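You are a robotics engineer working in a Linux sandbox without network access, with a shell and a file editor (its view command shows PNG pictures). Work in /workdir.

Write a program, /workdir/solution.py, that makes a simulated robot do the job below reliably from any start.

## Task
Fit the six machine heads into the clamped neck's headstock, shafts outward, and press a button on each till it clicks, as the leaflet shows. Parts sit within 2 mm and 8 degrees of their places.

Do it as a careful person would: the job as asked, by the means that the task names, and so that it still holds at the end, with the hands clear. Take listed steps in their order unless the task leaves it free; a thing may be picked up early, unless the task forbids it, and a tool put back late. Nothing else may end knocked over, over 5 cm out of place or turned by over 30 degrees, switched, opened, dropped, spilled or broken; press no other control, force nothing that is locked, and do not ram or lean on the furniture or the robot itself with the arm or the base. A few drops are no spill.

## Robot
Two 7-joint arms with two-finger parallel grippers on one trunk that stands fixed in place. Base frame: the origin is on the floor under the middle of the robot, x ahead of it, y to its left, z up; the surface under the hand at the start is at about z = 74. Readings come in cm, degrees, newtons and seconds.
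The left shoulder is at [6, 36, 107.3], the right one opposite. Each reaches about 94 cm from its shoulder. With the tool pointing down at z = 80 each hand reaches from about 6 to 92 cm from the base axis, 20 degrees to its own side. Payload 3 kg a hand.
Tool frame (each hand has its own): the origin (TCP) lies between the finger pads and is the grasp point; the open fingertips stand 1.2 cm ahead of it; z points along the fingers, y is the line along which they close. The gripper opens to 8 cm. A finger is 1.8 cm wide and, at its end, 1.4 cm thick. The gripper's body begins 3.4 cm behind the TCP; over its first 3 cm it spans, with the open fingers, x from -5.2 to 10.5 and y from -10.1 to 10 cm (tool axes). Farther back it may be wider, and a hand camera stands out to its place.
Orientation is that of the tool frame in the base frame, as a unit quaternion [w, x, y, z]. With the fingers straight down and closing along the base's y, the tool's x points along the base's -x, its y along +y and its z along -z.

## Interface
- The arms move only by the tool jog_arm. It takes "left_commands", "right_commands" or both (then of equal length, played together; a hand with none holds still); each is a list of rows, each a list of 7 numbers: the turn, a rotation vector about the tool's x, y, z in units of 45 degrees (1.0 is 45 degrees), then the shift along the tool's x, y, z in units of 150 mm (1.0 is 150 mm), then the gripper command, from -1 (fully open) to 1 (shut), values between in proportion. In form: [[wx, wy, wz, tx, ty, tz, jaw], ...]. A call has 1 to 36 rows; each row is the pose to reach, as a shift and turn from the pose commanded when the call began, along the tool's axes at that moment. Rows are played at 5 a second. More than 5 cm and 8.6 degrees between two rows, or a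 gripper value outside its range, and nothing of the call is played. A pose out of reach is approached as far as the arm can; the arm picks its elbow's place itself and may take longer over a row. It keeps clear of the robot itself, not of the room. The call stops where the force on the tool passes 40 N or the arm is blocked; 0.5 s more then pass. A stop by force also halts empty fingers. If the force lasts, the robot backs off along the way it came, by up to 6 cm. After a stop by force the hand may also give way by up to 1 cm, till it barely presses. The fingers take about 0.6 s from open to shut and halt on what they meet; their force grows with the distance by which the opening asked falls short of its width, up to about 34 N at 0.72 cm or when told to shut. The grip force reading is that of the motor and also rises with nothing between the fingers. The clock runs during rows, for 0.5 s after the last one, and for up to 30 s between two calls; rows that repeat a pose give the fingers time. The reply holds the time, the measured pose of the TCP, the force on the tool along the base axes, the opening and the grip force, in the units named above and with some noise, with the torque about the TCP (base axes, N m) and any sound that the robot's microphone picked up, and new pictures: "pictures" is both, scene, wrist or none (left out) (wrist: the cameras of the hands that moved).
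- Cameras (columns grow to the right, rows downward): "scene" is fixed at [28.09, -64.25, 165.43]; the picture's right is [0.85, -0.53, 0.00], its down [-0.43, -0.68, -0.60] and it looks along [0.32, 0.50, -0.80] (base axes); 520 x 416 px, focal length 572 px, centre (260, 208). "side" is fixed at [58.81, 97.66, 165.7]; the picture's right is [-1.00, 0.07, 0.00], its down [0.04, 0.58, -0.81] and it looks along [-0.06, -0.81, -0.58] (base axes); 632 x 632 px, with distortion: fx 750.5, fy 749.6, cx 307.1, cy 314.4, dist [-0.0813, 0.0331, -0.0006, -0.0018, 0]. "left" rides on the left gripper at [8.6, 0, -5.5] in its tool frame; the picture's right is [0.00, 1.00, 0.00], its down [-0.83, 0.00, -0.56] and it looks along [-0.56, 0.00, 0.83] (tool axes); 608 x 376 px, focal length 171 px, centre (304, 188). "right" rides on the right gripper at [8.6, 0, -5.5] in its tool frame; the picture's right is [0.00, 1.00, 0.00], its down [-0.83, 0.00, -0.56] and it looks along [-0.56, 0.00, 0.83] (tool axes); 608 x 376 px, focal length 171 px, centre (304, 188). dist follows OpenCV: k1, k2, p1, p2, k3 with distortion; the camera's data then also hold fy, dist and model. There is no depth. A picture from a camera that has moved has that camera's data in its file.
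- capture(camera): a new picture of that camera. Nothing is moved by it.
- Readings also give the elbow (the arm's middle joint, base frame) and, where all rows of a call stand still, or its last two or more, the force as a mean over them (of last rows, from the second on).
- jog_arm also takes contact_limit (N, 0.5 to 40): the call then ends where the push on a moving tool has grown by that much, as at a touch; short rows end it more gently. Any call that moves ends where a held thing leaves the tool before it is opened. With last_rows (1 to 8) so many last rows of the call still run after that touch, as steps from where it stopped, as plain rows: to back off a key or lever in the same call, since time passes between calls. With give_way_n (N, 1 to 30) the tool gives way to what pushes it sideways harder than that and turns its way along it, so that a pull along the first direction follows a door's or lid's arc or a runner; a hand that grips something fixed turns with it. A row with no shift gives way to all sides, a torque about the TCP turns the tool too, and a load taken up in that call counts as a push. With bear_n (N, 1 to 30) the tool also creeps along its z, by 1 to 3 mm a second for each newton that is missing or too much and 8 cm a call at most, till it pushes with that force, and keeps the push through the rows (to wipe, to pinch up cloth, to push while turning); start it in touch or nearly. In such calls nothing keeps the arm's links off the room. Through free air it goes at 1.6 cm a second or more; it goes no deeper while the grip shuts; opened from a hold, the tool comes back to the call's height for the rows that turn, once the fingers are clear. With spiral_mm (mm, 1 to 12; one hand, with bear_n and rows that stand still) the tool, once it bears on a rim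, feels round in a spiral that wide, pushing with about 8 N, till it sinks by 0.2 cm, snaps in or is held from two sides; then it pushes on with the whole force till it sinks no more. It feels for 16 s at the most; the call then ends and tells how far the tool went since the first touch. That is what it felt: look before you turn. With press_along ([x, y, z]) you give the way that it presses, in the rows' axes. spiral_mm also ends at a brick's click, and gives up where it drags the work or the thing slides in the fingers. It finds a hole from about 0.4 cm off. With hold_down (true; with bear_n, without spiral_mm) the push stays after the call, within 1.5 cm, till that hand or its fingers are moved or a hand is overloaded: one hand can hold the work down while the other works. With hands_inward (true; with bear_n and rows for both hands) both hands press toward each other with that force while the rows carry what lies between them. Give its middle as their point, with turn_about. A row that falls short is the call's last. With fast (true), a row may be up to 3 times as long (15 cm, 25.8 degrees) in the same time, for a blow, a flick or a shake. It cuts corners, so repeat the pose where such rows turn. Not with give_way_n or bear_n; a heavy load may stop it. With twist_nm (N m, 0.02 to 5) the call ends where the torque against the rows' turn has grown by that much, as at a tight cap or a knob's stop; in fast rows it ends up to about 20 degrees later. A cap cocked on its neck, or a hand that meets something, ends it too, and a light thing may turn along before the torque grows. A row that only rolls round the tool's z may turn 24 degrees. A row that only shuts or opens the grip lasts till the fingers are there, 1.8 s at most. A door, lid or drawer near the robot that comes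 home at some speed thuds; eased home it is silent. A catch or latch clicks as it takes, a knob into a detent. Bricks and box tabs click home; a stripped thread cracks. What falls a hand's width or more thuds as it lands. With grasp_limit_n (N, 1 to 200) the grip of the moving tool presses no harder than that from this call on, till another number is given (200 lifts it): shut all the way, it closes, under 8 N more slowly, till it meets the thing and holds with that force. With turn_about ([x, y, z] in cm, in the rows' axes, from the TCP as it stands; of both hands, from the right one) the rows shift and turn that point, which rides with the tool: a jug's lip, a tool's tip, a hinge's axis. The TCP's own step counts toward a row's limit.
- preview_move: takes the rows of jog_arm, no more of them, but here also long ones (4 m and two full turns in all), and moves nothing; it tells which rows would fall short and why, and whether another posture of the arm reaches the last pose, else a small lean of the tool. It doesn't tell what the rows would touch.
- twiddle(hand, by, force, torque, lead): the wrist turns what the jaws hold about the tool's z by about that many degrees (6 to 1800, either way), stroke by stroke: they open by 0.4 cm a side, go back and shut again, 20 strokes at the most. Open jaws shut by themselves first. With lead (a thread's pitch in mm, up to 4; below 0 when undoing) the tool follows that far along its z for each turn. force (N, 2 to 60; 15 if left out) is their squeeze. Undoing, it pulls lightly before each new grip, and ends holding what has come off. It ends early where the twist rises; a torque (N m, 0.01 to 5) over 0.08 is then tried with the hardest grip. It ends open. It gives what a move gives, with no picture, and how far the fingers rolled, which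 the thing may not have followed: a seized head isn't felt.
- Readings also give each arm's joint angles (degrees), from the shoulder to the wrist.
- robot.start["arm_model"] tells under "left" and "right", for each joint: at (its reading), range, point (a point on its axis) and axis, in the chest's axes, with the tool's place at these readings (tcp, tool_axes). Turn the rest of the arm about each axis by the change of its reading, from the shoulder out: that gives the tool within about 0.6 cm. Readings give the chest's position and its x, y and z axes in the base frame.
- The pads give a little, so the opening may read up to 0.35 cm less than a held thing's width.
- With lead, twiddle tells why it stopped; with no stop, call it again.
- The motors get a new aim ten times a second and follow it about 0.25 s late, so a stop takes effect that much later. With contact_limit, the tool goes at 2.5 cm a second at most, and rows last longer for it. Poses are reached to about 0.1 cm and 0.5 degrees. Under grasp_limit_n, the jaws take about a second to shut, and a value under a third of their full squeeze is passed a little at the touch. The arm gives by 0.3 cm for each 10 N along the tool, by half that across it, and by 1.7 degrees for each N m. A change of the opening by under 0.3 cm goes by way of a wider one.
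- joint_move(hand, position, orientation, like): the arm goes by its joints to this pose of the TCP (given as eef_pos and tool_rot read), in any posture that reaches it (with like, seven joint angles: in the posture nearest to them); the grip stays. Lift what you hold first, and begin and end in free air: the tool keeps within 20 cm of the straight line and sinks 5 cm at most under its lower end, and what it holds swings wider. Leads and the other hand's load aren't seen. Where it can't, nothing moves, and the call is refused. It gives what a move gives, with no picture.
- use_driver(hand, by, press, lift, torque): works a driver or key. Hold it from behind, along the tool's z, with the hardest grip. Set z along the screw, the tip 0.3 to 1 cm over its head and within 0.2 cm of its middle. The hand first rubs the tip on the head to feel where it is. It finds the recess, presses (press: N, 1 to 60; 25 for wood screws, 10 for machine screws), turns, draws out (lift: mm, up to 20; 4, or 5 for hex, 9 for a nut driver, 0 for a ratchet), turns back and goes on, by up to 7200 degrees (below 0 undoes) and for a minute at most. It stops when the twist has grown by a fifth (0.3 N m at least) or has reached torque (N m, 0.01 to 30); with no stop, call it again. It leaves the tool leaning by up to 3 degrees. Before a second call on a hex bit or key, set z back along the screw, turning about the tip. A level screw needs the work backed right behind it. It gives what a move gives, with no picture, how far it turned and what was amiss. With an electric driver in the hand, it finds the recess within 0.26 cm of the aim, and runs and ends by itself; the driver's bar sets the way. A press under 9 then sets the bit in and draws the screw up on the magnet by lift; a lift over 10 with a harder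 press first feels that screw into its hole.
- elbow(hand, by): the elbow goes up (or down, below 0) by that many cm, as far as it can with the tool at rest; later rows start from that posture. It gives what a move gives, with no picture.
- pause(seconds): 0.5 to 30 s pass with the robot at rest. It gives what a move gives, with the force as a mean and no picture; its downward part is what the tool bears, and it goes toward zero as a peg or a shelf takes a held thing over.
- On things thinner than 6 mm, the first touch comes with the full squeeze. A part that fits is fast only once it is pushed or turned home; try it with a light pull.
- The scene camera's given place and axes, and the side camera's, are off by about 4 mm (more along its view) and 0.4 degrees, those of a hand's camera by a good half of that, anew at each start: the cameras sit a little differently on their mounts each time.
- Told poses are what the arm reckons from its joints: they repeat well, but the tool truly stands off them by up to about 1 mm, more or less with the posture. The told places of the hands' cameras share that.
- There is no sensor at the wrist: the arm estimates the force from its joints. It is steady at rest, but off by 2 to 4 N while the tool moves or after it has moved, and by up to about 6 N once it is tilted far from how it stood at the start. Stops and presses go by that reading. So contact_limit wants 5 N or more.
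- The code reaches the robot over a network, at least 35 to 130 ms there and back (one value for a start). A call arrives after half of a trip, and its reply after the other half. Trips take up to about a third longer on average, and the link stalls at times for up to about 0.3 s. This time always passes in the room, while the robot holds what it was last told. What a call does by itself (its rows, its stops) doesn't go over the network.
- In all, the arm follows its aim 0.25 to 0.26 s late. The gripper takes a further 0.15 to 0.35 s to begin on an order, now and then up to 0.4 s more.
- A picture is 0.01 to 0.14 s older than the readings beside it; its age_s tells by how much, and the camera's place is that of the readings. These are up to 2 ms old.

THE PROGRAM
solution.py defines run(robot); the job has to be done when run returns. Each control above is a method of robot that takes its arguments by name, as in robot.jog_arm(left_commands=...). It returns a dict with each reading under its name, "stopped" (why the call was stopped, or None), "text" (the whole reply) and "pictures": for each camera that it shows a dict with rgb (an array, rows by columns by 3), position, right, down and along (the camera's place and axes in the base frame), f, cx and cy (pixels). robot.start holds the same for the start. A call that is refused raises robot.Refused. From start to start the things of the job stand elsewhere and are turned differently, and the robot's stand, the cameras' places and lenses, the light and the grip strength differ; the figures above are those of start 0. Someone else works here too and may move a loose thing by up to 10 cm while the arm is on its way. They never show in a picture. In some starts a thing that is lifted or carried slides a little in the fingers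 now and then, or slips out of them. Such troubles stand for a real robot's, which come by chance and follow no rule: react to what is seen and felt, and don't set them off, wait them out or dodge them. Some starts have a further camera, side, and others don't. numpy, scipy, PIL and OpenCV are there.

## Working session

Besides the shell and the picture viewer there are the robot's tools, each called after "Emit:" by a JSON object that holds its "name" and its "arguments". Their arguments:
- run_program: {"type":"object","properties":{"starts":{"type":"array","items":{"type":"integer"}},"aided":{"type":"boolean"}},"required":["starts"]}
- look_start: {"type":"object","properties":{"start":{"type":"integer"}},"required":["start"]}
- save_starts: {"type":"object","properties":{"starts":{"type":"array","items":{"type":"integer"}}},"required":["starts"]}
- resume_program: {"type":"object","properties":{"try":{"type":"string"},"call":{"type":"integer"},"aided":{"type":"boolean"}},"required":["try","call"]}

Start 0 reads:
t: 0.0
left_eef_pos: [48.26, 32.72, 116.67]
left_tool_rot: [0.001, -0.001, 1.0, 0.001]
left_force: [0.0, 0.0, 0.0]
left_wrist_torque: [0.0, 0.0, 0.0]
left_opening: 8.0
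left_finger_force: 0.0
left_joint angles: [1.8, -24.7, 2.2, 129.9, 0.8, 74.7, 3.7]
left_elbow: [0.3, 35.91, 139.51]
right_eef_pos: [64.13, -18.42, 117.48]
right_tool_rot: [0.0, 0.0, 1.0, 0.0]
right_force: [0.0, 0.0, 0.0]
right_wrist_torque: [0.0, 0.0, 0.0]
right_opening: 8.0
right_finger_force: 0.0
right_joint angles: [12.4, 8.2, 4.8, 92.8, -0.7, 79.1, 17.3]
right_elbow: [18.2, -32.6, 137.41]
chest position: [0.0, -0.0, 107.3]
chest axes: [[1.0, 0.0, 0.0], [0.0, 1.0, 0.0], [0.0, 0.0, 1.0]]
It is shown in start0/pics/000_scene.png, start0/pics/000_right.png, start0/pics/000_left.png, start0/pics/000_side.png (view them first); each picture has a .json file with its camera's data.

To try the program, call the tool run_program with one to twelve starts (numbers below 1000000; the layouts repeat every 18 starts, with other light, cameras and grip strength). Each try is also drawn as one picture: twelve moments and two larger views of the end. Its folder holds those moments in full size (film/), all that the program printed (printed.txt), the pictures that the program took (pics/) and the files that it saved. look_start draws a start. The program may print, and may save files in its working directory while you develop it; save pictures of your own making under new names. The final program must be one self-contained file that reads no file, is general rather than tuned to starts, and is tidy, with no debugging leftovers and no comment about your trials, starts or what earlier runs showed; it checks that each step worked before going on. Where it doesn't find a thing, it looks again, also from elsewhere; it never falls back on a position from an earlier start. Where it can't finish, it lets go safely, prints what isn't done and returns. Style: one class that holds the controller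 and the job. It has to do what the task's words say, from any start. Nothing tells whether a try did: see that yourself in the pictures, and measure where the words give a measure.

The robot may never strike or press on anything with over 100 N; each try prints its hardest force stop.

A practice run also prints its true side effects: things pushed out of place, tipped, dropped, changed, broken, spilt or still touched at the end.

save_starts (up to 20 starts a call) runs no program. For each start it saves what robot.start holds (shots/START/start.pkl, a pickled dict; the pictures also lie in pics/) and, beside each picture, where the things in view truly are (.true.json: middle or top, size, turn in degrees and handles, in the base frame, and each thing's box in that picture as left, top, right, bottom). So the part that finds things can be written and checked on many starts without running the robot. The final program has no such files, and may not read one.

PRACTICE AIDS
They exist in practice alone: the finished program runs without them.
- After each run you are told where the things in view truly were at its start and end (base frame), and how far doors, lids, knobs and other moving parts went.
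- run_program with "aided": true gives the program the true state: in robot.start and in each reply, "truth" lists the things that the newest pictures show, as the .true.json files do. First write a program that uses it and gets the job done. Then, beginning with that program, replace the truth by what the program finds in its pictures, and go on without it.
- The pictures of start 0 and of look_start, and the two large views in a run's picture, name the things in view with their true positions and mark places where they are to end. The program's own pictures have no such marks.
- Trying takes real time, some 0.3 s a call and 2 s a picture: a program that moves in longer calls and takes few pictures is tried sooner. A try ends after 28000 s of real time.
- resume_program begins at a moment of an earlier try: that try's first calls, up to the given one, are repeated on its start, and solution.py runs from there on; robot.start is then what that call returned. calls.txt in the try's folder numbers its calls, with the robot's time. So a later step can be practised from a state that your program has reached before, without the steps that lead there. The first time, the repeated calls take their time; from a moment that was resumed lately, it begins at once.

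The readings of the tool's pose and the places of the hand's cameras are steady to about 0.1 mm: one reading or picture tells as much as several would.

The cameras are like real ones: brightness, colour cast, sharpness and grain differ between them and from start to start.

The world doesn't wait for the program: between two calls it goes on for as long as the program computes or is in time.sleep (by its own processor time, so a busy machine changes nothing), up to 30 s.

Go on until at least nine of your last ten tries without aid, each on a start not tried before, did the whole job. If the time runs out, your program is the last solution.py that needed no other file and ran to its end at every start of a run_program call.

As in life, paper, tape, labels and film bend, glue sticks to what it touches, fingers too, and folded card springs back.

```bash
cd /workdir; ls -laR . | head -50; cat start0/pics/*.json; nproc; free -g; python3 -c "import cv2, scipy, numpy; print(cv2.__version__, scipy.__version__, numpy.__version__)"
```

```text
.:
total 16
drwxr-xr-x  4 agent agent 4096 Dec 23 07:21 .
drwxr-xr-x 22 root  root  4096 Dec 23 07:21 ..
drwxr-xr-x  2 agent agent 4096 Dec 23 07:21 pics
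drwxr-xr-x  3 agent agent 4096 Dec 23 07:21 start0

./pics:
total 8
drwxr-xr-x 2 agent agent 4096 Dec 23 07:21 .
drwxr-xr-x 4 agent agent 4096 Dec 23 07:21 ..

./start0:
total 12
drwxr-xr-x 3 agent agent 4096 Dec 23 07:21 .
drwxr-xr-x 4 agent agent 4096 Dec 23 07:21 ..
drwxr-xr-x 2 agent agent 4096 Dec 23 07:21 pics

./start0/pics:
total 1532
drwxr-xr-x 2 agent agent   4096 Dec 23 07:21 .
drwxr-xr-x 3 agent agent   4096 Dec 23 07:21 ..
-rw-r--r-- 1 agent agent    193 Jan  1  1970 000_left.json
-rw-r--r-- 1 agent agent 338996 Jan  1  1970 000_left.png
-rw-r--r-- 1 agent agent    195 Jan  1  1970 000_right.json
-rw-r--r-- 1 agent agent 375264 Jan  1  1970 000_right.png
-rw-r--r-- 1 agent agent    197 Jan  1  1970 000_scene.json
-rw-r--r-- 1 agent agent 329328 Jan  1  1970 000_scene.png
-rw-r--r-- 1 agent agent    275 Jan  1  1970 000_side.json
-rw-r--r-- 1 agent agent 494952 Jan  1  1970 000_side.png
{"position": [39.65, 32.69, 122.11], "right": [0.0001, 1.0, 0.0012], "down": [0.8248, -0.0007, 0.5654], "along": [0.5654, 0.0009, -0.8248], "f": 170.8, "cx": 304.0, "cy": 188.0, "age_s": 0.022}{"position": [55.49, -18.46, 122.95], "right": [0.002, 1.0, -0.0001], "down": [0.8267, -0.0016, 0.5626], "along": [0.5626, -0.0012, -0.8267], "f": 170.8, "cx": 304.0, "cy": 188.0, "age_s": 0.051}{"position": [28.09, -64.25, 165.43], "right": [0.8452, -0.5345, 0.0], "down": [-0.4293, -0.6788, -0.5958], "along": [0.3185, 0.5035, -0.8031], "f": 571.5, "cx": 260.0, "cy": 208.0, "age_s": 0.054}{"position": [58.81, 97.66, 165.7], "right": [-0.9976, 0.0694, 0.0], "down": [0.0403, 0.5798, -0.8138], "along": [-0.0564, -0.8118, -0.5812], "f": 750.5, "cx": 307.1, "cy": 314.4, "fy": 749.6, "dist": [-0.0813, 0.0331, -0.0006, -0.0018, 0], "model": "radial", "age_s": 0.049}2
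               total        used        free      shared  buff/cache   available
Mem:               3           0           3           0           0           3
Swap:              0           0           0
4.12.0 1.16.1 2.3.5
```

View /workdir/start0/pics/000_scene.png

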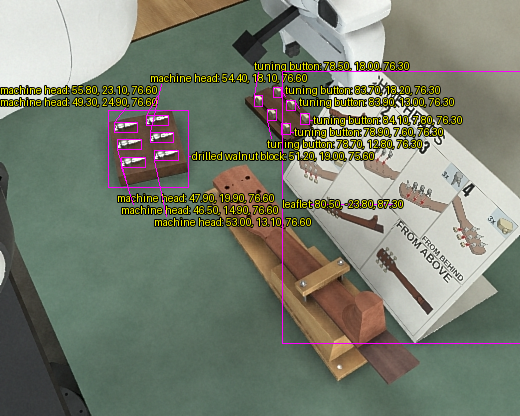

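View /workdir/start0/pics/000_right.png

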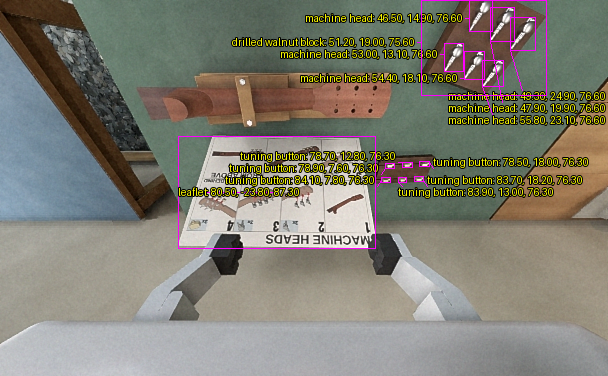

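View /workdir/start0/pics/000_left.png

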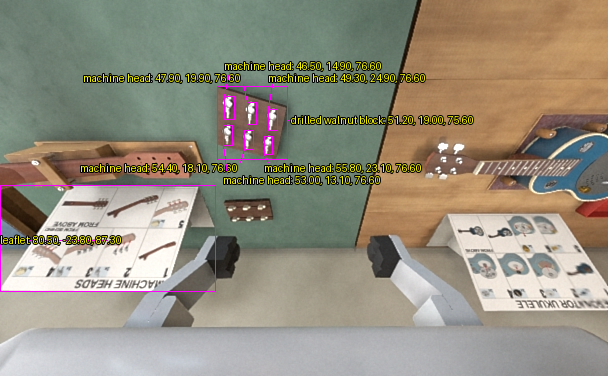

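View /workdir/start0/pics/000_side.png

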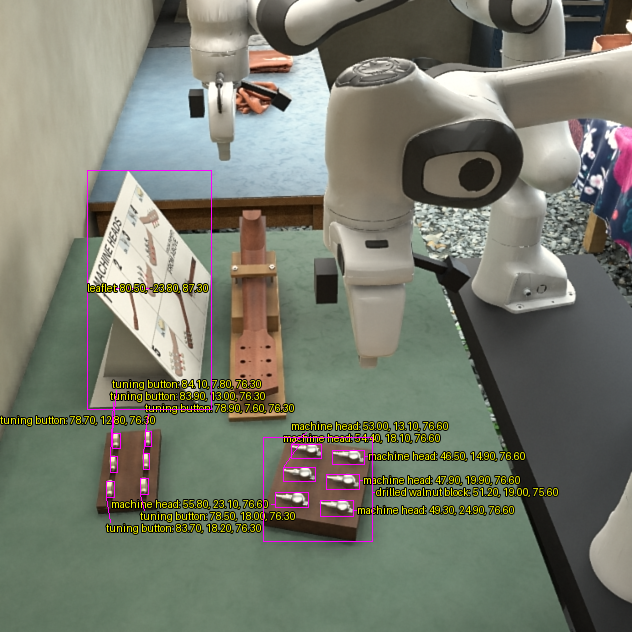

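Emit:
{"name": "save_starts", "arguments": {"starts": [0,1,2,3,4,5,6,7,8,9,10,11,12,13,14,15,16,17]}}

```text
shots/0: start.pkl, pics/000_scene.true.json, pics/000_right.true.json, pics/000_left.true.json, pics/000_side.true.json
shots/1: start.pkl, pics/000_scene.true.json, pics/000_right.true.json, pics/000_left.true.json, pics/000_side.true.json
shots/2: start.pkl, pics/000_scene.true.json, pics/000_right.true.json, pics/000_left.true.json, pics/000_side.true.json
shots/3: start.pkl, pics/000_scene.true.json, pics/000_right.true.json, pics/000_left.true.json, pics/000_side.true.json
shots/4: start.pkl, pics/000_scene.true.json, pics/000_right.true.json, pics/000_left.true.json, pics/000_side.true.json
shots/5: start.pkl, pics/000_scene.true.json, pics/000_right.true.json, pics/000_left.true.json, pics/000_side.true.json
shots/6: start.pkl, pics/000_scene.true.json, pics/000_right.true.json, pics/000_left.true.json, pics/000_side.true.json
shots/7: start.pkl, pics/000_scene.true.json, pics/000_right.true.json, pics/000_left.true.json, pics/000_side.true.json
shots/8: start.pkl, pics/000_scene.true.json, pics/000_right.true.json, pics/000_left.true.json, pics/000_side.true.json
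shots/9: start.pkl, pics/000_scene.true.json, pics/000_right.true.json, pics/000_left.true.json, pics/000_side.true.json
shots/10: start.pkl, pics/000_scene.true.json, pics/000_right.true.json, pics/000_left.true.json, pics/000_side.true.json
shots/11: start.pkl, pics/000_scene.true.json, pics/000_right.true.json, pics/000_left.true.json, pics/000_side.true.json
shots/12: start.pkl, pics/000_scene.true.json, pics/000_right.true.json, pics/000_left.true.json, pics/000_side.true.json
shots/13: start.pkl, pics/000_scene.true.json, pics/000_right.true.json, pics/000_left.true.json, pics/000_side.true.json
shots/14: start.pkl, pics/000_scene.true.json, pics/000_right.true.json, pics/000_left.true.json, pics/000_side.true.json
shots/15: start.pkl, pics/000_scene.true.json, pics/000_right.true.json, pics/000_left.true.json, pics/000_side.true.json
shots/16: start.pkl, pics/000_scene.true.json, pics/000_right.true.json, pics/000_left.true.json, pics/000_side.true.json
shots/17: start.pkl, pics/000_scene.true.json, pics/000_right.true.json, pics/000_left.true.json, pics/000_side.true.json
```

```bash
cd /workdir; ls -R shots/0; cat shots/0/pics/000_scene.true.json; echo; python3 -c "
import pickle
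d=pickle.load(open('shots/0/start.pkl','rb'))
for k,v in d.items():
    if k=='pictures':
        for c,p in v.items(): print(c,{a:(b if a!='rgb' else b.shape) for a,b in p.items()})
    else: print(k,':',v)
"
```

```text
shots/0:
pics
start.pkl

shots/0/pics:
000_left.json
000_left.png
000_left.true.json
000_right.json
000_right.png
000_right.true.json
000_scene.json
000_scene.png
000_scene.true.json
000_side.json
000_side.png
000_side.true.json
{"time_s": 0.0, "things": [{"name": "machine head", "centre": [49.3, 24.9, 76.6], "size": [1.9, 4.0, 5.0], "yaw": -106.0, "tilt": 90, "foot_top_z": [74.6, 78.5], "box": [114, 122, 137, 132]}, {"name": "machine head", "centre": [47.9, 19.9, 76.6], "size": [1.9, 4.0, 5.0], "yaw": -106.0, "tilt": 90, "foot_top_z": [74.6, 78.5], "box": [117, 139, 141, 149]}, {"name": "machine head", "centre": [46.5, 14.9, 76.6], "size": [1.9, 4.0, 5.0], "yaw": -106.0, "tilt": 90, "foot_top_z": [74.6, 78.5], "box": [121, 157, 145, 167]}, {"name": "machine head", "centre": [55.8, 23.1, 76.6], "size": [1.9, 4.0, 5.0], "yaw": -106.0, "tilt": 90, "foot_top_z": [74.6, 78.5], "box": [146, 115, 168, 125]}, {"name": "machine head", "centre": [54.4, 18.1, 76.6], "size": [1.9, 4.0, 5.0], "yaw": -106.0, "tilt": 90, "foot_top_z": [74.6, 78.5], "box": [150, 132, 173, 142]}, {"name": "machine head", "centre": [53.0, 13.1, 76.6], "size": [1.9, 4.0, 5.0], "yaw": -106.0, "tilt": 90, "foot_top_z": [74.6, 78.5], "box": [154, 150, 178, 160]}, {"name": "tuning button", "centre": [78.5, 18.0, 76.3], "size": [2.2, 0.8, 2.2], "yaw": -88.0, "tilt": 90, "foot_top_z": [75.2, 77.4], "box": [254, 95, 262, 106]}, {"name": "tuning button", "centre": [78.7, 12.8, 76.3], "size": [2.2, 0.8, 2.2], "yaw": -88.0, "tilt": 90, "foot_top_z": [75.2, 77.4], "box": [267, 109, 276, 120]}, {"name":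 "tuning button", "centre": [78.9, 7.6, 76.3], "size": [2.2, 0.8, 2.2], "yaw": -88.0, "tilt": 90, "foot_top_z": [75.2, 77.4], "box": [281, 123, 290, 134]}, {"name": "tuning button", "centre": [83.7, 18.2, 76.3], "size": [2.2, 0.8, 2.2], "yaw": -88.0, "tilt": 90, "foot_top_z": [75.2, 77.4], "box": [273, 87, 281, 97]}, {"name": "tuning button", "centre": [83.9, 13.0, 76.3], "size": [2.2, 0.8, 2.2], "yaw": -88.0, "tilt": 90, "foot_top_z": [75.2, 77.4], "box": [286, 100, 295, 110]}, {"name": "tuning button", "centre": [84.1, 7.8, 76.3], "size": [2.2, 0.8, 2.2], "yaw": -88.0, "tilt": 90, "foot_top_z": [75.2, 77.4], "box": [300, 113, 309, 124]}, {"name": "leaflet", "centre": [80.5, -23.8, 87.3], "size": [42.0, 19.3, 26.5], "yaw": -91.0, "tilt": 0, "foot_top_z": [74.0, 100.5], "box": [282, 71, 520, 343]}, {"name": "drilled walnut block", "centre": [51.2, 19.0, 75.6], "size": [16.0, 14.0, 3.2], "yaw": -106.0, "tilt": 0, "foot_top_z": [74.0, 77.2], "box": [108, 110, 188, 187]}]}
stopped : None
text : t: 0.0
left_eef_pos: [48.26, 32.72, 116.67]
left_tool_rot: [0.001, -0.001, 1.0, 0.001]
left_force: [0.0, 0.0, 0.0]
left_wrist_torque: [0.0, 0.0, 0.0]
left_opening: 8.0
left_finger_force: 0.0
left_joint angles: [1.8, -24.7, 2.2, 129.9, 0.8, 74.7, 3.7]
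left_elbow: [0.3, 35.91, 139.51]
right_eef_pos: [64.13, -18.42, 117.48]
right_tool_rot: [0.0, 0.0, 1.0, 0.0]
right_force: [0.0, 0.0, 0.0]
right_wrist_torque: [0.0, 0.0, 0.0]
right_opening: 8.0
right_finger_force: 0.0
right_joint angles: [12.4, 8.2, 4.8, 92.8, -0.7, 79.1, 17.3]
right_elbow: [18.2, -32.6, 137.41]
chest position: [0.0, -0.0, 107.3]
chest axes: [[1.0, 0.0, 0.0], [0.0, 1.0, 0.0], [0.0, 0.0, 1.0]]
t : 0.0
left_eef_pos : [48.26, 32.72, 116.67]
left_tool_rot : [0.001, -0.001, 1.0, 0.001]
left_force : [0.0, 0.0, 0.0]
left_wrist_torque : [0.0, 0.0, 0.0]
left_opening : 8.0
left_finger_force : 0.0
left_joint angles : [1.8, -24.7, 2.2, 129.9, 0.8, 74.7, 3.7]
left_elbow : [0.3, 35.91, 139.51]
right_eef_pos : [64.13, -18.42, 117.48]
right_tool_rot : [0.0, 0.0, 1.0, 0.0]
right_force : [0.0, 0.0, 0.0]
right_wrist_torque : [0.0, 0.0, 0.0]
right_opening : 8.0
right_finger_force : 0.0
right_joint angles : [12.4, 8.2, 4.8, 92.8, -0.7, 79.1, 17.3]
right_elbow : [18.2, -32.6, 137.41]
chest position : [0.0, -0.0, 107.3]
chest axes : [[1.0, 0.0, 0.0], [0.0, 1.0, 0.0], [0.0, 0.0, 1.0]]
scene {'position': array([ 28.09, -64.25, 165.43]), 'right': array([ 0.8452, -0.5345,  0.    ]), 'down': array([-0.4293, -0.6788, -0.5958]), 'along': array([ 0.3185,  0.5035, -0.8031]), 'f': 571.5, 'cx': 260.0, 'cy': 208.0, 'age_s': 0.054, 'rgb': (416, 520, 3)}
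right {'position': array([ 55.49, -18.46, 122.95]), 'right': array([ 2.e-03,  1.e+00, -1.e-04]), 'down': array([ 0.8267, -0.0016,  0.5626]), 'along': array([ 0.5626, -0.0012, -0.8267]), 'f': 170.8, 'cx': 304.0, 'cy': 188.0, 'age_s': 0.051, 'rgb': (376, 608, 3)}
left {'position': array([ 39.65,  32.69, 122.11]), 'right': array([1.0e-04, 1.0e+00, 1.2e-03]), 'down': array([ 8.248e-01, -7.000e-04,  5.654e-01]), 'along': array([ 0.5654,  0.0009, -0.8248]), 'f': 170.8, 'cx': 304.0, 'cy': 188.0, 'age_s': 0.022, 'rgb': (376, 608, 3)}
side {'position': array([ 58.81,  97.66, 165.7 ]), 'right': array([-0.9976,  0.0694,  0.    ]), 'down': array([ 0.0403,  0.5798, -0.8138]), 'along': array([-0.0564, -0.8118, -0.5812]), 'f': 750.5, 'cx': 307.1, 'cy': 314.4, 'fy': 749.6, 'dist': array([-0.0813,  0.0331, -0.0006, -0.0018,  0.    ]), 'model': 'radial', 'age_s': 0.049, 'rgb': (632, 632, 3)}
arm_model : {'left': {'at': [1.85, -24.67, 2.23, 129.86, 0.85, 74.66, 3.73], 'range': [[-164.0, 164.0], [-99.0, 99.0], [-164.0, 164.0], [6.0, 174.0], [-164.0, 164.0], [-33.0, 179.0], [-209.0, 119.0]], 'point': [[6.0, 36.0, 0.0], [6.0, 36.0, 0.0], [-7.18, 36.43, 28.72], [0.3, 35.86, 32.16], [39.43, 33.25, 30.04], [39.43, 33.25, 30.04], [48.23, 32.71, 19.36]], 'axis': [[0.0, 0.0, -1.0], [0.0323, 0.9995, 0.0], [0.4171, -0.0135, -0.9087], [0.0676, 0.9976, 0.0162], [-0.963, 0.061, 0.2624], [0.0637, 0.998, 0.002], [-0.0024, -0.0019, 1.0]], 'slides': [False, False, False, False, False, False, False], 'tcp': [48.26, 32.72, 9.36], 'tool_axes': [[-1.0, -0.0013, -0.0024], [-0.0013, 1.0, 0.0018], [0.0024, 0.0019, -1.0]]}, 'right': {'at': [12.36, 8.23, 4.84, 92.77, -0.66, 79.05, 17.31], 'range': [[-164.0, 164.0], [-99.0, 99.0], [-164.0, 164.0], [6.0, 174.0], [-164.0, 164.0], [-33.0, 179.0], [-209.0, 119.0]], 'point':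 [[6.0, -36.0, 0.0], [6.0, -36.0, 0.0], [10.42, -35.03, 31.27], [18.22, -32.61, 30.1], [55.74, -21.04, 30.89], [55.74, -21.04, 30.89], [64.14, -18.42, 20.18]], 'axis': [[0.0, 0.0, 1.0], [-0.2141, 0.9768, 0.0], [0.1398, 0.0306, 0.9897], [-0.2949, 0.9555, 0.0121], [0.9374, 0.2917, -0.1903], [-0.297, 0.9549, 0.0007], [-0.0006, 0.0006, -1.0]], 'slides': [False, False, False, False, False, False, False], 'tcp': [64.13, -18.41, 10.18], 'tool_axes': [[-1.0, 0.0006, 0.0006], [0.0005, 1.0, 0.0006], [-0.0006, 0.0006, -1.0]]}}
```

```bash
cd /workdir; mkdir -p view; python3 -c "
from PIL import Image
ims=[Image.open(f'shots/{i}/pics/000_scene.png') for i in range(18)]
for k in range(2):
    W=Image.new('RGB',(520*3,416*3))
    for i in range(9):
        W.paste(ims[k*9+i],((i%3)*520,(i//3)*416))
    W.save(f'view/scenes{k}.png')
print([i.size for i in ims])
"; ls shots/*/pics | head -30
```

```text
[(520, 416), (520, 416), (520, 416), (520, 416), (520, 416), (520, 416), (520, 416), (520, 416), (520, 416), (520, 416), (520, 416), (520, 416), (520, 416), (520, 416), (520, 416), (520, 416), (520, 416), (520, 416)]
shots/0/pics:
000_left.json
000_left.png
000_left.true.json
000_right.json
000_right.png
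000_right.true.json
000_scene.json
000_scene.png
000_scene.true.json
000_side.json
000_side.png
000_side.true.json

shots/1/pics:
000_left.json
000_left.png
000_left.true.json
000_right.json
000_right.png
000_right.true.json
000_scene.json
000_scene.png
000_scene.true.json
000_side.json
000_side.png
000_side.true.json

shots/10/pics:
000_left.json
```

View /workdir/view/scenes0.png

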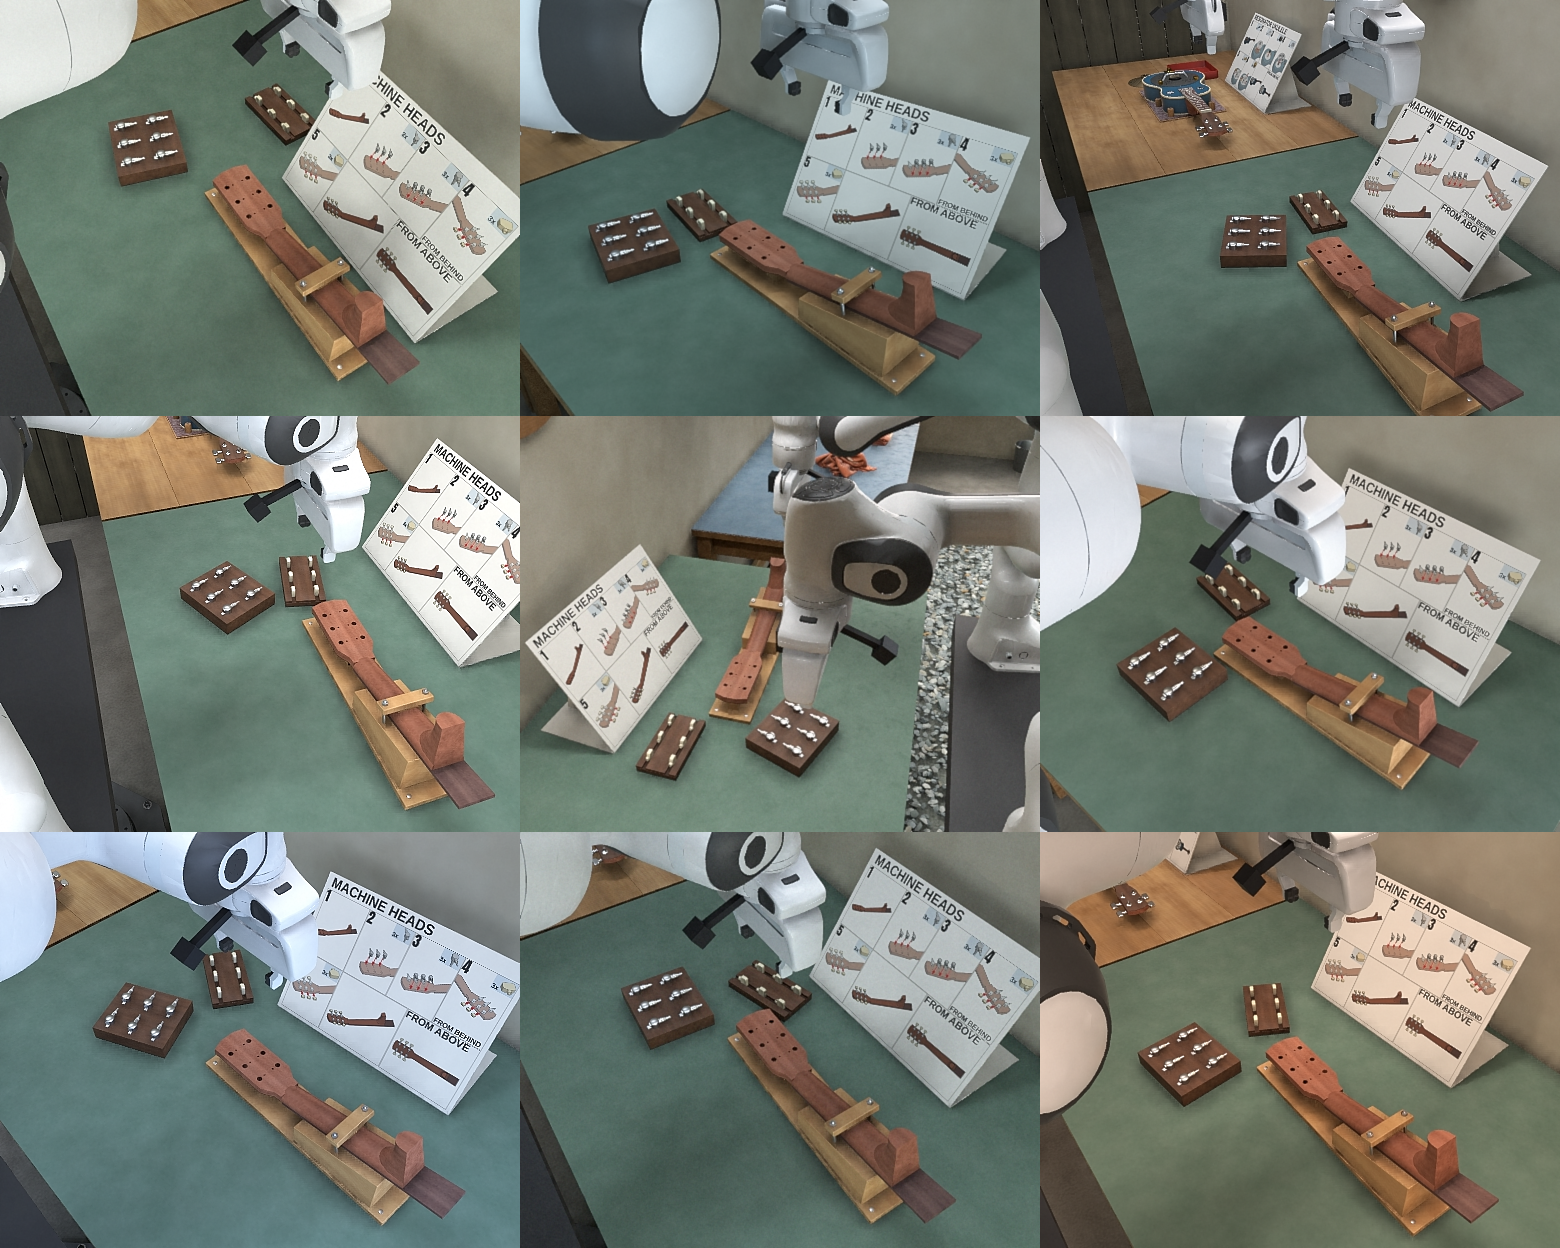

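View /workdir/view/scenes1.png

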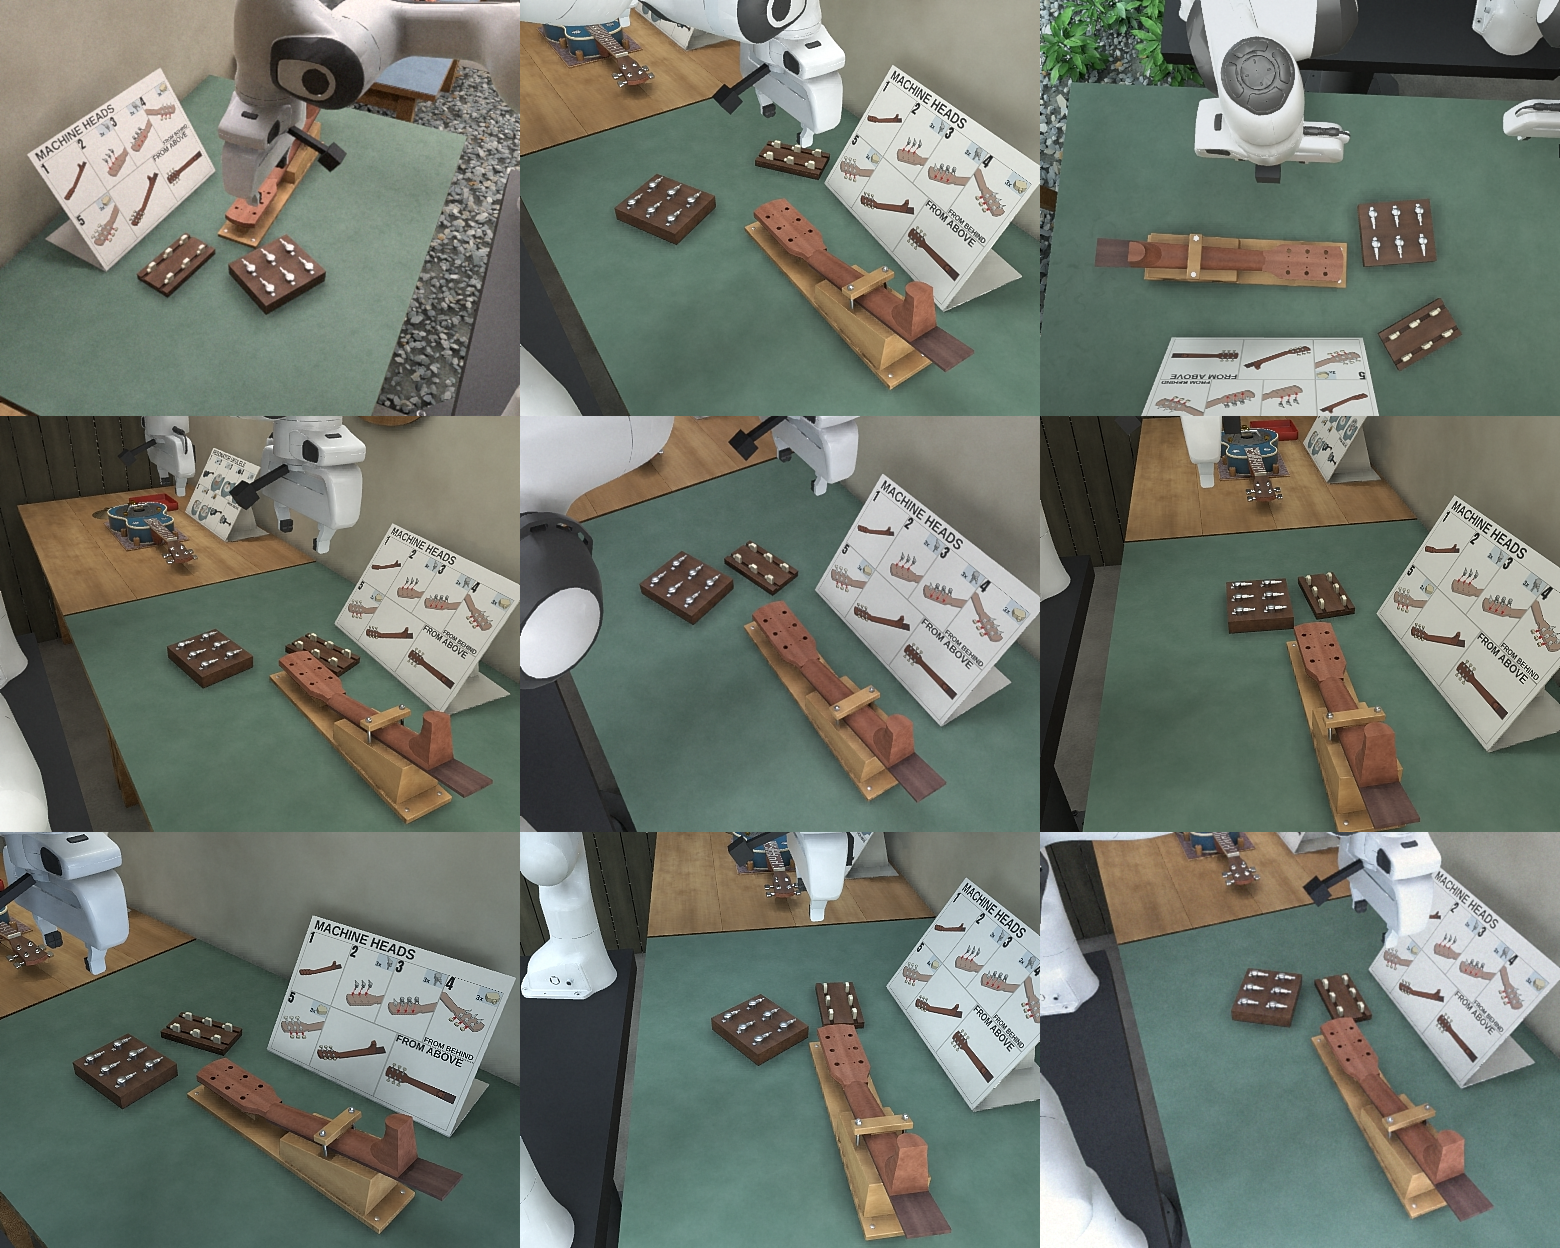

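```bash
cd /workdir; python3 -c "
import json,pickle,glob,numpy as np
for i in range(18):
    d=pickle.load(open(f'shots/{i}/start.pkl','rb'))
    th={}
    for f in glob.glob(f'shots/{i}/pics/*.true.json'):
        for t in json.load(open(f))['things']:
            th[(t['name'],tuple(t['centre']))]=t
    print(i,'L',d['left_eef_pos'],'R',d['right_eef_pos'],'chest',d['chest position'],d['chest axes'][0],[k for k in d if k in('side','scene')], d['left']['f'],d['right']['f'], 'dist' in d['left'], d['left']['rgb'].shape)
    names=sorted(set(k[0] for k in th))
    for n in names:
        ts=[t for k,t in th.items() if k[0]==n]
        c=np.mean([t['centre'] for t in ts],0)
        print('    ',n,len(ts),c.round(1),ts[0]['size'],sorted(set(t['yaw'] for t in ts)),ts[0]['foot_top_z'])
"
```

```text
Traceback (most recent call last):
  File "<string>", line 9, in <module>
    print(i,'L',d['left_eef_pos'],'R',d['right_eef_pos'],'chest',d['chest position'],d['chest axes'][0],[k for k in d if k in('side','scene')], d['left']['f'],d['right']['f'], 'dist' in d['left'], d['left']['rgb'].shape)
                                                                                                                                                ~^^^^^^^^
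KeyError: 'left'
```

```bash
cd /workdir; python3 -c "
import json,pickle,glob,numpy as np
for i in range(18):
    d=pickle.load(open(f'shots/{i}/start.pkl','rb'))
    P=d['pictures']
    th={}
    for f in glob.glob(f'shots/{i}/pics/*.true.json'):
        for t in json.load(open(f))['things']:
            th[(t['name'],tuple(t['centre']))]=t
    print(i,'L',d['left_eef_pos'],'R',d['right_eef_pos'],'chest',d['chest position'],d['chest axes'][0],list(P), P['left']['f'],P['right']['f'], 'dist' in P['left'],'dist' in P['scene'], P['left']['rgb'].shape)
    names=sorted(set(k[0] for k in th))
    for n in names:
        ts=[t for k,t in th.items() if k[0]==n]
        c=np.mean([t['centre'] for t in ts],0)
        print('    ',n,len(ts),c.round(1),ts[0]['size'],sorted(set(t['yaw'] for t in ts)),ts[0]['foot_top_z'])
"
```

```text
0 L [48.26, 32.72, 116.67] R [64.13, -18.42, 117.48] chest [0.0, -0.0, 107.3] [1.0, 0.0, 0.0] ['scene', 'right', 'left', 'side'] 170.8 170.8 False False (376, 608, 3)
     drilled walnut block 1 [51.2 19.  75.6] [16.0, 14.0, 3.2] [-106.0] [74.0, 77.2]
     leaflet 1 [ 80.5 -23.8  87.3] [42.0, 19.3, 26.5] [-91.0] [74.0, 100.5]
     machine head 6 [51.2 19.  76.6] [1.9, 4.0, 5.0] [-106.0] [74.6, 78.5]
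     tuning button 6 [81.3 12.9 76.3] [2.2, 0.8, 2.2] [-88.0] [75.2, 77.4]
1 L [51.05, 43.11, 112.72] R [65.24, -10.82, 113.29] chest [0.0, -0.01, 107.28] [1.0, 0.0, 0.0] ['scene', 'right', 'left', 'side'] 170.8 170.8 False False (376, 608, 3)
     drilled walnut block 1 [51.5 24.6 75.6] [16.0, 14.0, 3.2] [-106.0] [74.0, 77.2]
     leaflet 1 [93.1 -6.7 87.3] [42.0, 19.3, 26.5] [-84.0] [74.0, 100.5]
     machine head 6 [51.4 24.7 76.6] [1.9, 4.0, 5.0] [-106.0] [74.6, 78.5]
     tuning button 6 [68.1 24.8 76.3] [2.2, 0.8, 2.2] [-100.0] [75.2, 77.4]
2 L [50.0, 32.46, 113.73] R [57.1, -21.66, 115.57] chest [0.0, -0.0, 107.3] [1.0, 0.0, 0.0] ['scene', 'right', 'left', 'side'] 170.8 170.8 False False (376, 608, 3)
     machine head 6 [50.5  7.9 76.6] [1.9, 4.0, 5.0] [-115.0] [74.6, 78.5]
     tuning button 6 [69.4 13.6 76.3] [2.2, 0.8, 2.2] [-96.0] [75.2, 77.4]
3 L [47.77, 30.42, 119.42] R [55.25, -13.14, 108.44] chest [-0.01, -0.0, 107.31] [1.0, 0.0, 0.0] ['scene', 'right', 'left', 'side'] 170.8 170.8 False False (376, 608, 3)
     drilled walnut block 1 [47.7 14.1 75.6] [16.0, 14.0, 3.2] [-65.0] [74.0, 77.2]
     grooved walnut block 1 [65.6 14.7 74.9] [16.0, 9.0, 1.8] [-105.0] [74.0, 75.8]
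     machine head 6 [47.6 14.  76.6] [1.9, 4.0, 5.0] [-65.0] [74.6, 78.5]
     tuning button 6 [65.6 14.7 76.3] [2.2, 0.8, 2.2] [-105.0] [75.2, 77.4]
4 L [41.98, 32.92, 116.05] R [57.68, -18.72, 115.41] chest [-0.0, 0.01, 107.31] [1.0, 0.0, 0.0] ['scene', 'right', 'left', 'side'] 170.8 170.8 False False (376, 608, 3)
     machine head 6 [50.3  8.6 76.6] [1.9, 4.0, 5.0] [-110.0] [74.6, 78.5]
     tuning button 6 [75.1 17.6 76.3] [2.2, 0.8, 2.2] [-92.0] [75.2, 77.4]
5 L [54.85, 42.21, 113.81] R [52.94, -17.41, 115.19] chest [0.01, 0.0, 107.31] [1.0, 0.0, 0.0] ['scene', 'right', 'left', 'side'] 170.8 170.8 False False (376, 608, 3)
     machine head 6 [51.9  9.  76.6] [1.9, 4.0, 5.0] [-94.0] [74.6, 78.5]
     tuning button 6 [76.6 17.5 76.3] [2.2, 0.8, 2.2] [-100.0] [75.2, 77.4]
6 L [56.35, 30.18, 110.62] R [53.6, -24.24, 114.69] chest [-0.01, 0.01, 107.29] [1.0, 0.0, 0.0] ['scene', 'right', 'left', 'side'] 170.8 170.8 False False (376, 608, 3)
     drilled walnut block 1 [53.6  9.3 75.6] [16.0, 14.0, 3.2] [-64.0] [74.0, 77.2]
     machine head 6 [53.4  9.3 76.6] [1.9, 4.0, 5.0] [-64.0] [74.6, 78.5]
     tuning button 6 [74.7  7.2 76.3] [2.2, 0.8, 2.2] [-121.0] [75.2, 77.4]
7 L [56.12, 30.33, 114.78] R [55.03, -14.25, 110.7] chest [0.0, -0.0, 107.3] [1.0, 0.0, 0.0] ['scene', 'right', 'left', 'side'] 170.8 170.8 False False (376, 608, 3)
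     drilled walnut block 1 [49.5 15.8 75.6] [16.0, 14.0, 3.2] [-94.0] [74.0, 77.2]
     leaflet 1 [ 90.3 -12.6  87.3] [42.0, 19.3, 26.5] [-88.0] [74.0, 100.5]
     machine head 6 [49.4 15.8 76.6] [1.9, 4.0, 5.0] [-94.0] [74.6, 78.5]
     tuning button 6 [70.2  8.8 76.3] [2.2, 0.8, 2.2] [-74.0] [75.2, 77.4]
8 L [43.47, 33.84, 113.02] R [61.58, -9.64, 118.67] chest [-0.0, 0.01, 107.3] [1.0, 0.0, 0.0] ['scene', 'right', 'left', 'side'] 170.8 170.8 False False (376, 608, 3)
     drilled walnut block 1 [50.3 15.7 75.6] [16.0, 14.0, 3.2] [-84.0] [74.0, 77.2]
     machine head 6 [50.2 15.7 76.6] [1.9, 4.0, 5.0] [-84.0] [74.6, 78.5]
     tuning button 6 [72.5 21.5 76.3] [2.2, 0.8, 2.2] [-118.0] [75.2, 77.4]
9 L [52.58, 30.31, 117.16] R [62.56, -19.24, 113.46] chest [-0.01, 0.0, 107.29] [1.0, 0.0, 0.0] ['scene', 'right', 'left', 'side'] 170.8 170.8 False False (376, 608, 3)
     machine head 6 [58.  12.6 76.6] [1.9, 4.0, 5.0] [-119.0] [74.6, 78.5]
     tuning button 6 [79.4 19.  76.3] [2.2, 0.8, 2.2] [-101.0] [75.2, 77.4]
10 L [45.93, 30.98, 113.28] R [53.11, -16.73, 110.87] chest [0.01, 0.01, 107.3] [1.0, 0.0, 0.0] ['scene', 'right', 'left', 'side'] 170.8 170.8 False False (376, 608, 3)
     drilled walnut block 1 [44.7 16.1 75.6] [16.0, 14.0, 3.2] [-63.0] [74.0, 77.2]
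     leaflet 1 [ 86.2 -16.5  87.3] [42.0, 19.3, 26.5] [-97.0] [74.0, 100.5]
     machine head 6 [44.6 16.1 76.6] [1.9, 4.0, 5.0] [-63.0] [74.6, 78.5]
     tuning button 6 [78.  16.6 76.3] [2.2, 0.8, 2.2] [-54.0] [75.2, 77.4]
11 L [44.66, 27.33, 108.79] R [52.24, -18.56, 116.7] chest [0.0, -0.0, 107.31] [1.0, 0.0, 0.0] ['scene', 'right', 'left', 'side'] 170.8 170.8 False False (376, 608, 3)
     drilled walnut block 1 [58.   8.  75.6] [16.0, 14.0, 3.2] [-83.0] [74.0, 77.2]
     machine head 6 [57.9  8.  76.6] [1.9, 4.0, 5.0] [-83.0] [74.6, 78.5]
     tuning button 6 [80.  13.5 76.3] [2.2, 0.8, 2.2] [-59.0] [75.2, 77.4]
12 L [50.11, 27.47, 113.69] R [52.37, -21.81, 117.65] chest [0.0, -0.01, 107.32] [1.0, 0.0, 0.0] ['scene', 'right', 'left', 'side'] 170.8 170.8 False False (376, 608, 3)
     drilled walnut block 1 [51.6 14.8 75.6] [16.0, 14.0, 3.2] [-81.0] [74.0, 77.2]
     machine head 6 [51.5 14.8 76.6] [1.9, 4.0, 5.0] [-81.0] [74.6, 78.5]
     tuning button 6 [76.5  4.  76.3] [2.2, 0.8, 2.2] [-73.0] [75.2, 77.4]
13 L [42.12, 29.59, 113.83] R [61.4, -9.31, 119.25] chest [-0.02, 0.0, 107.3] [1.0, 0.0, 0.0] ['scene', 'right', 'left', 'side'] 170.8 170.8 False False (376, 608, 3)
     drilled walnut block 1 [50.  18.6 75.6] [16.0, 14.0, 3.2] [-67.0] [74.0, 77.2]
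     leaflet 1 [ 85.4 -17.1  87.3] [42.0, 19.3, 26.5] [-89.0] [74.0, 100.5]
     machine head 6 [49.9 18.5 76.6] [1.9, 4.0, 5.0] [-67.0] [74.6, 78.5]
     tuning button 6 [68.  16.2 76.3] [2.2, 0.8, 2.2] [-73.0] [75.2, 77.4]
14 L [48.41, 28.6, 115.57] R [47.53, -9.9, 117.5] chest [-0.01, 0.0, 107.31] [1.0, 0.0, 0.0] ['scene', 'right', 'left', 'side'] 170.8 170.8 False False (376, 608, 3)
     drilled walnut block 1 [56.8 15.9 75.6] [16.0, 14.0, 3.2] [-93.0] [74.0, 77.2]
     machine head 6 [56.7 16.  76.6] [1.9, 4.0, 5.0] [-93.0] [74.6, 78.5]
     tuning button 6 [72.7 18.3 76.3] [2.2, 0.8, 2.2] [-85.0] [75.2, 77.4]
15 L [49.48, 36.24, 114.84] R [33.38, -3.27, 117.51] chest [-0.01, -0.02, 107.3] [1.0, 0.0, 0.0] ['scene', 'right', 'left', 'side'] 170.8 170.8 False False (376, 608, 3)
     drilled walnut block 1 [51.6 21.4 75.6] [16.0, 14.0, 3.2] [-88.0] [74.0, 77.2]
     machine head 6 [51.6 21.4 76.6] [1.9, 4.0, 5.0] [-88.0] [74.6, 78.5]
     tuning button 6 [71.7 20.8 76.3] [2.2, 0.8, 2.2] [-71.0] [75.2, 77.4]
16 L [57.88, 32.53, 113.24] R [51.37, -14.25, 115.45] chest [-0.0, -0.0, 107.29] [1.0, 0.0, 0.0] ['scene', 'right', 'left', 'side'] 170.8 170.8 False False (376, 608, 3)
     grooved walnut block 1 [65.1 14.7 74.9] [16.0, 9.0, 1.8] [-95.0] [74.0, 75.8]
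     machine head 6 [45.9  7.8 76.6] [1.9, 4.0, 5.0] [-57.0] [74.6, 78.5]
     tuning button 6 [65.1 14.7 76.3] [2.2, 0.8, 2.2] [-95.0] [75.2, 77.4]
17 L [59.51, 35.14, 115.33] R [57.69, -20.72, 116.46] chest [0.0, -0.02, 107.31] [1.0, 0.0, 0.0] ['scene', 'right', 'left', 'side'] 170.8 170.8 False False (376, 608, 3)
     machine head 6 [51.  13.2 76.6] [1.9, 4.0, 5.0] [-122.0] [74.6, 78.5]
     tuning button 6 [67.8  6.6 76.3] [2.2, 0.8, 2.2] [-94.0] [75.2, 77.4]
```

```bash
cd /workdir; python3 -c "
from PIL import Image
a=Image.open('shots/15/pics/000_scene.png').crop((260,70,520,310)).resize((1300,1200),Image.LANCZOS); a.save('view/a.png')
b=Image.open('shots/0/pics/000_side.png').crop((80,330,400,550)).resize((1600,1100),Image.LANCZOS); b.save('view/b.png')
"
```

```text
(no output)
```

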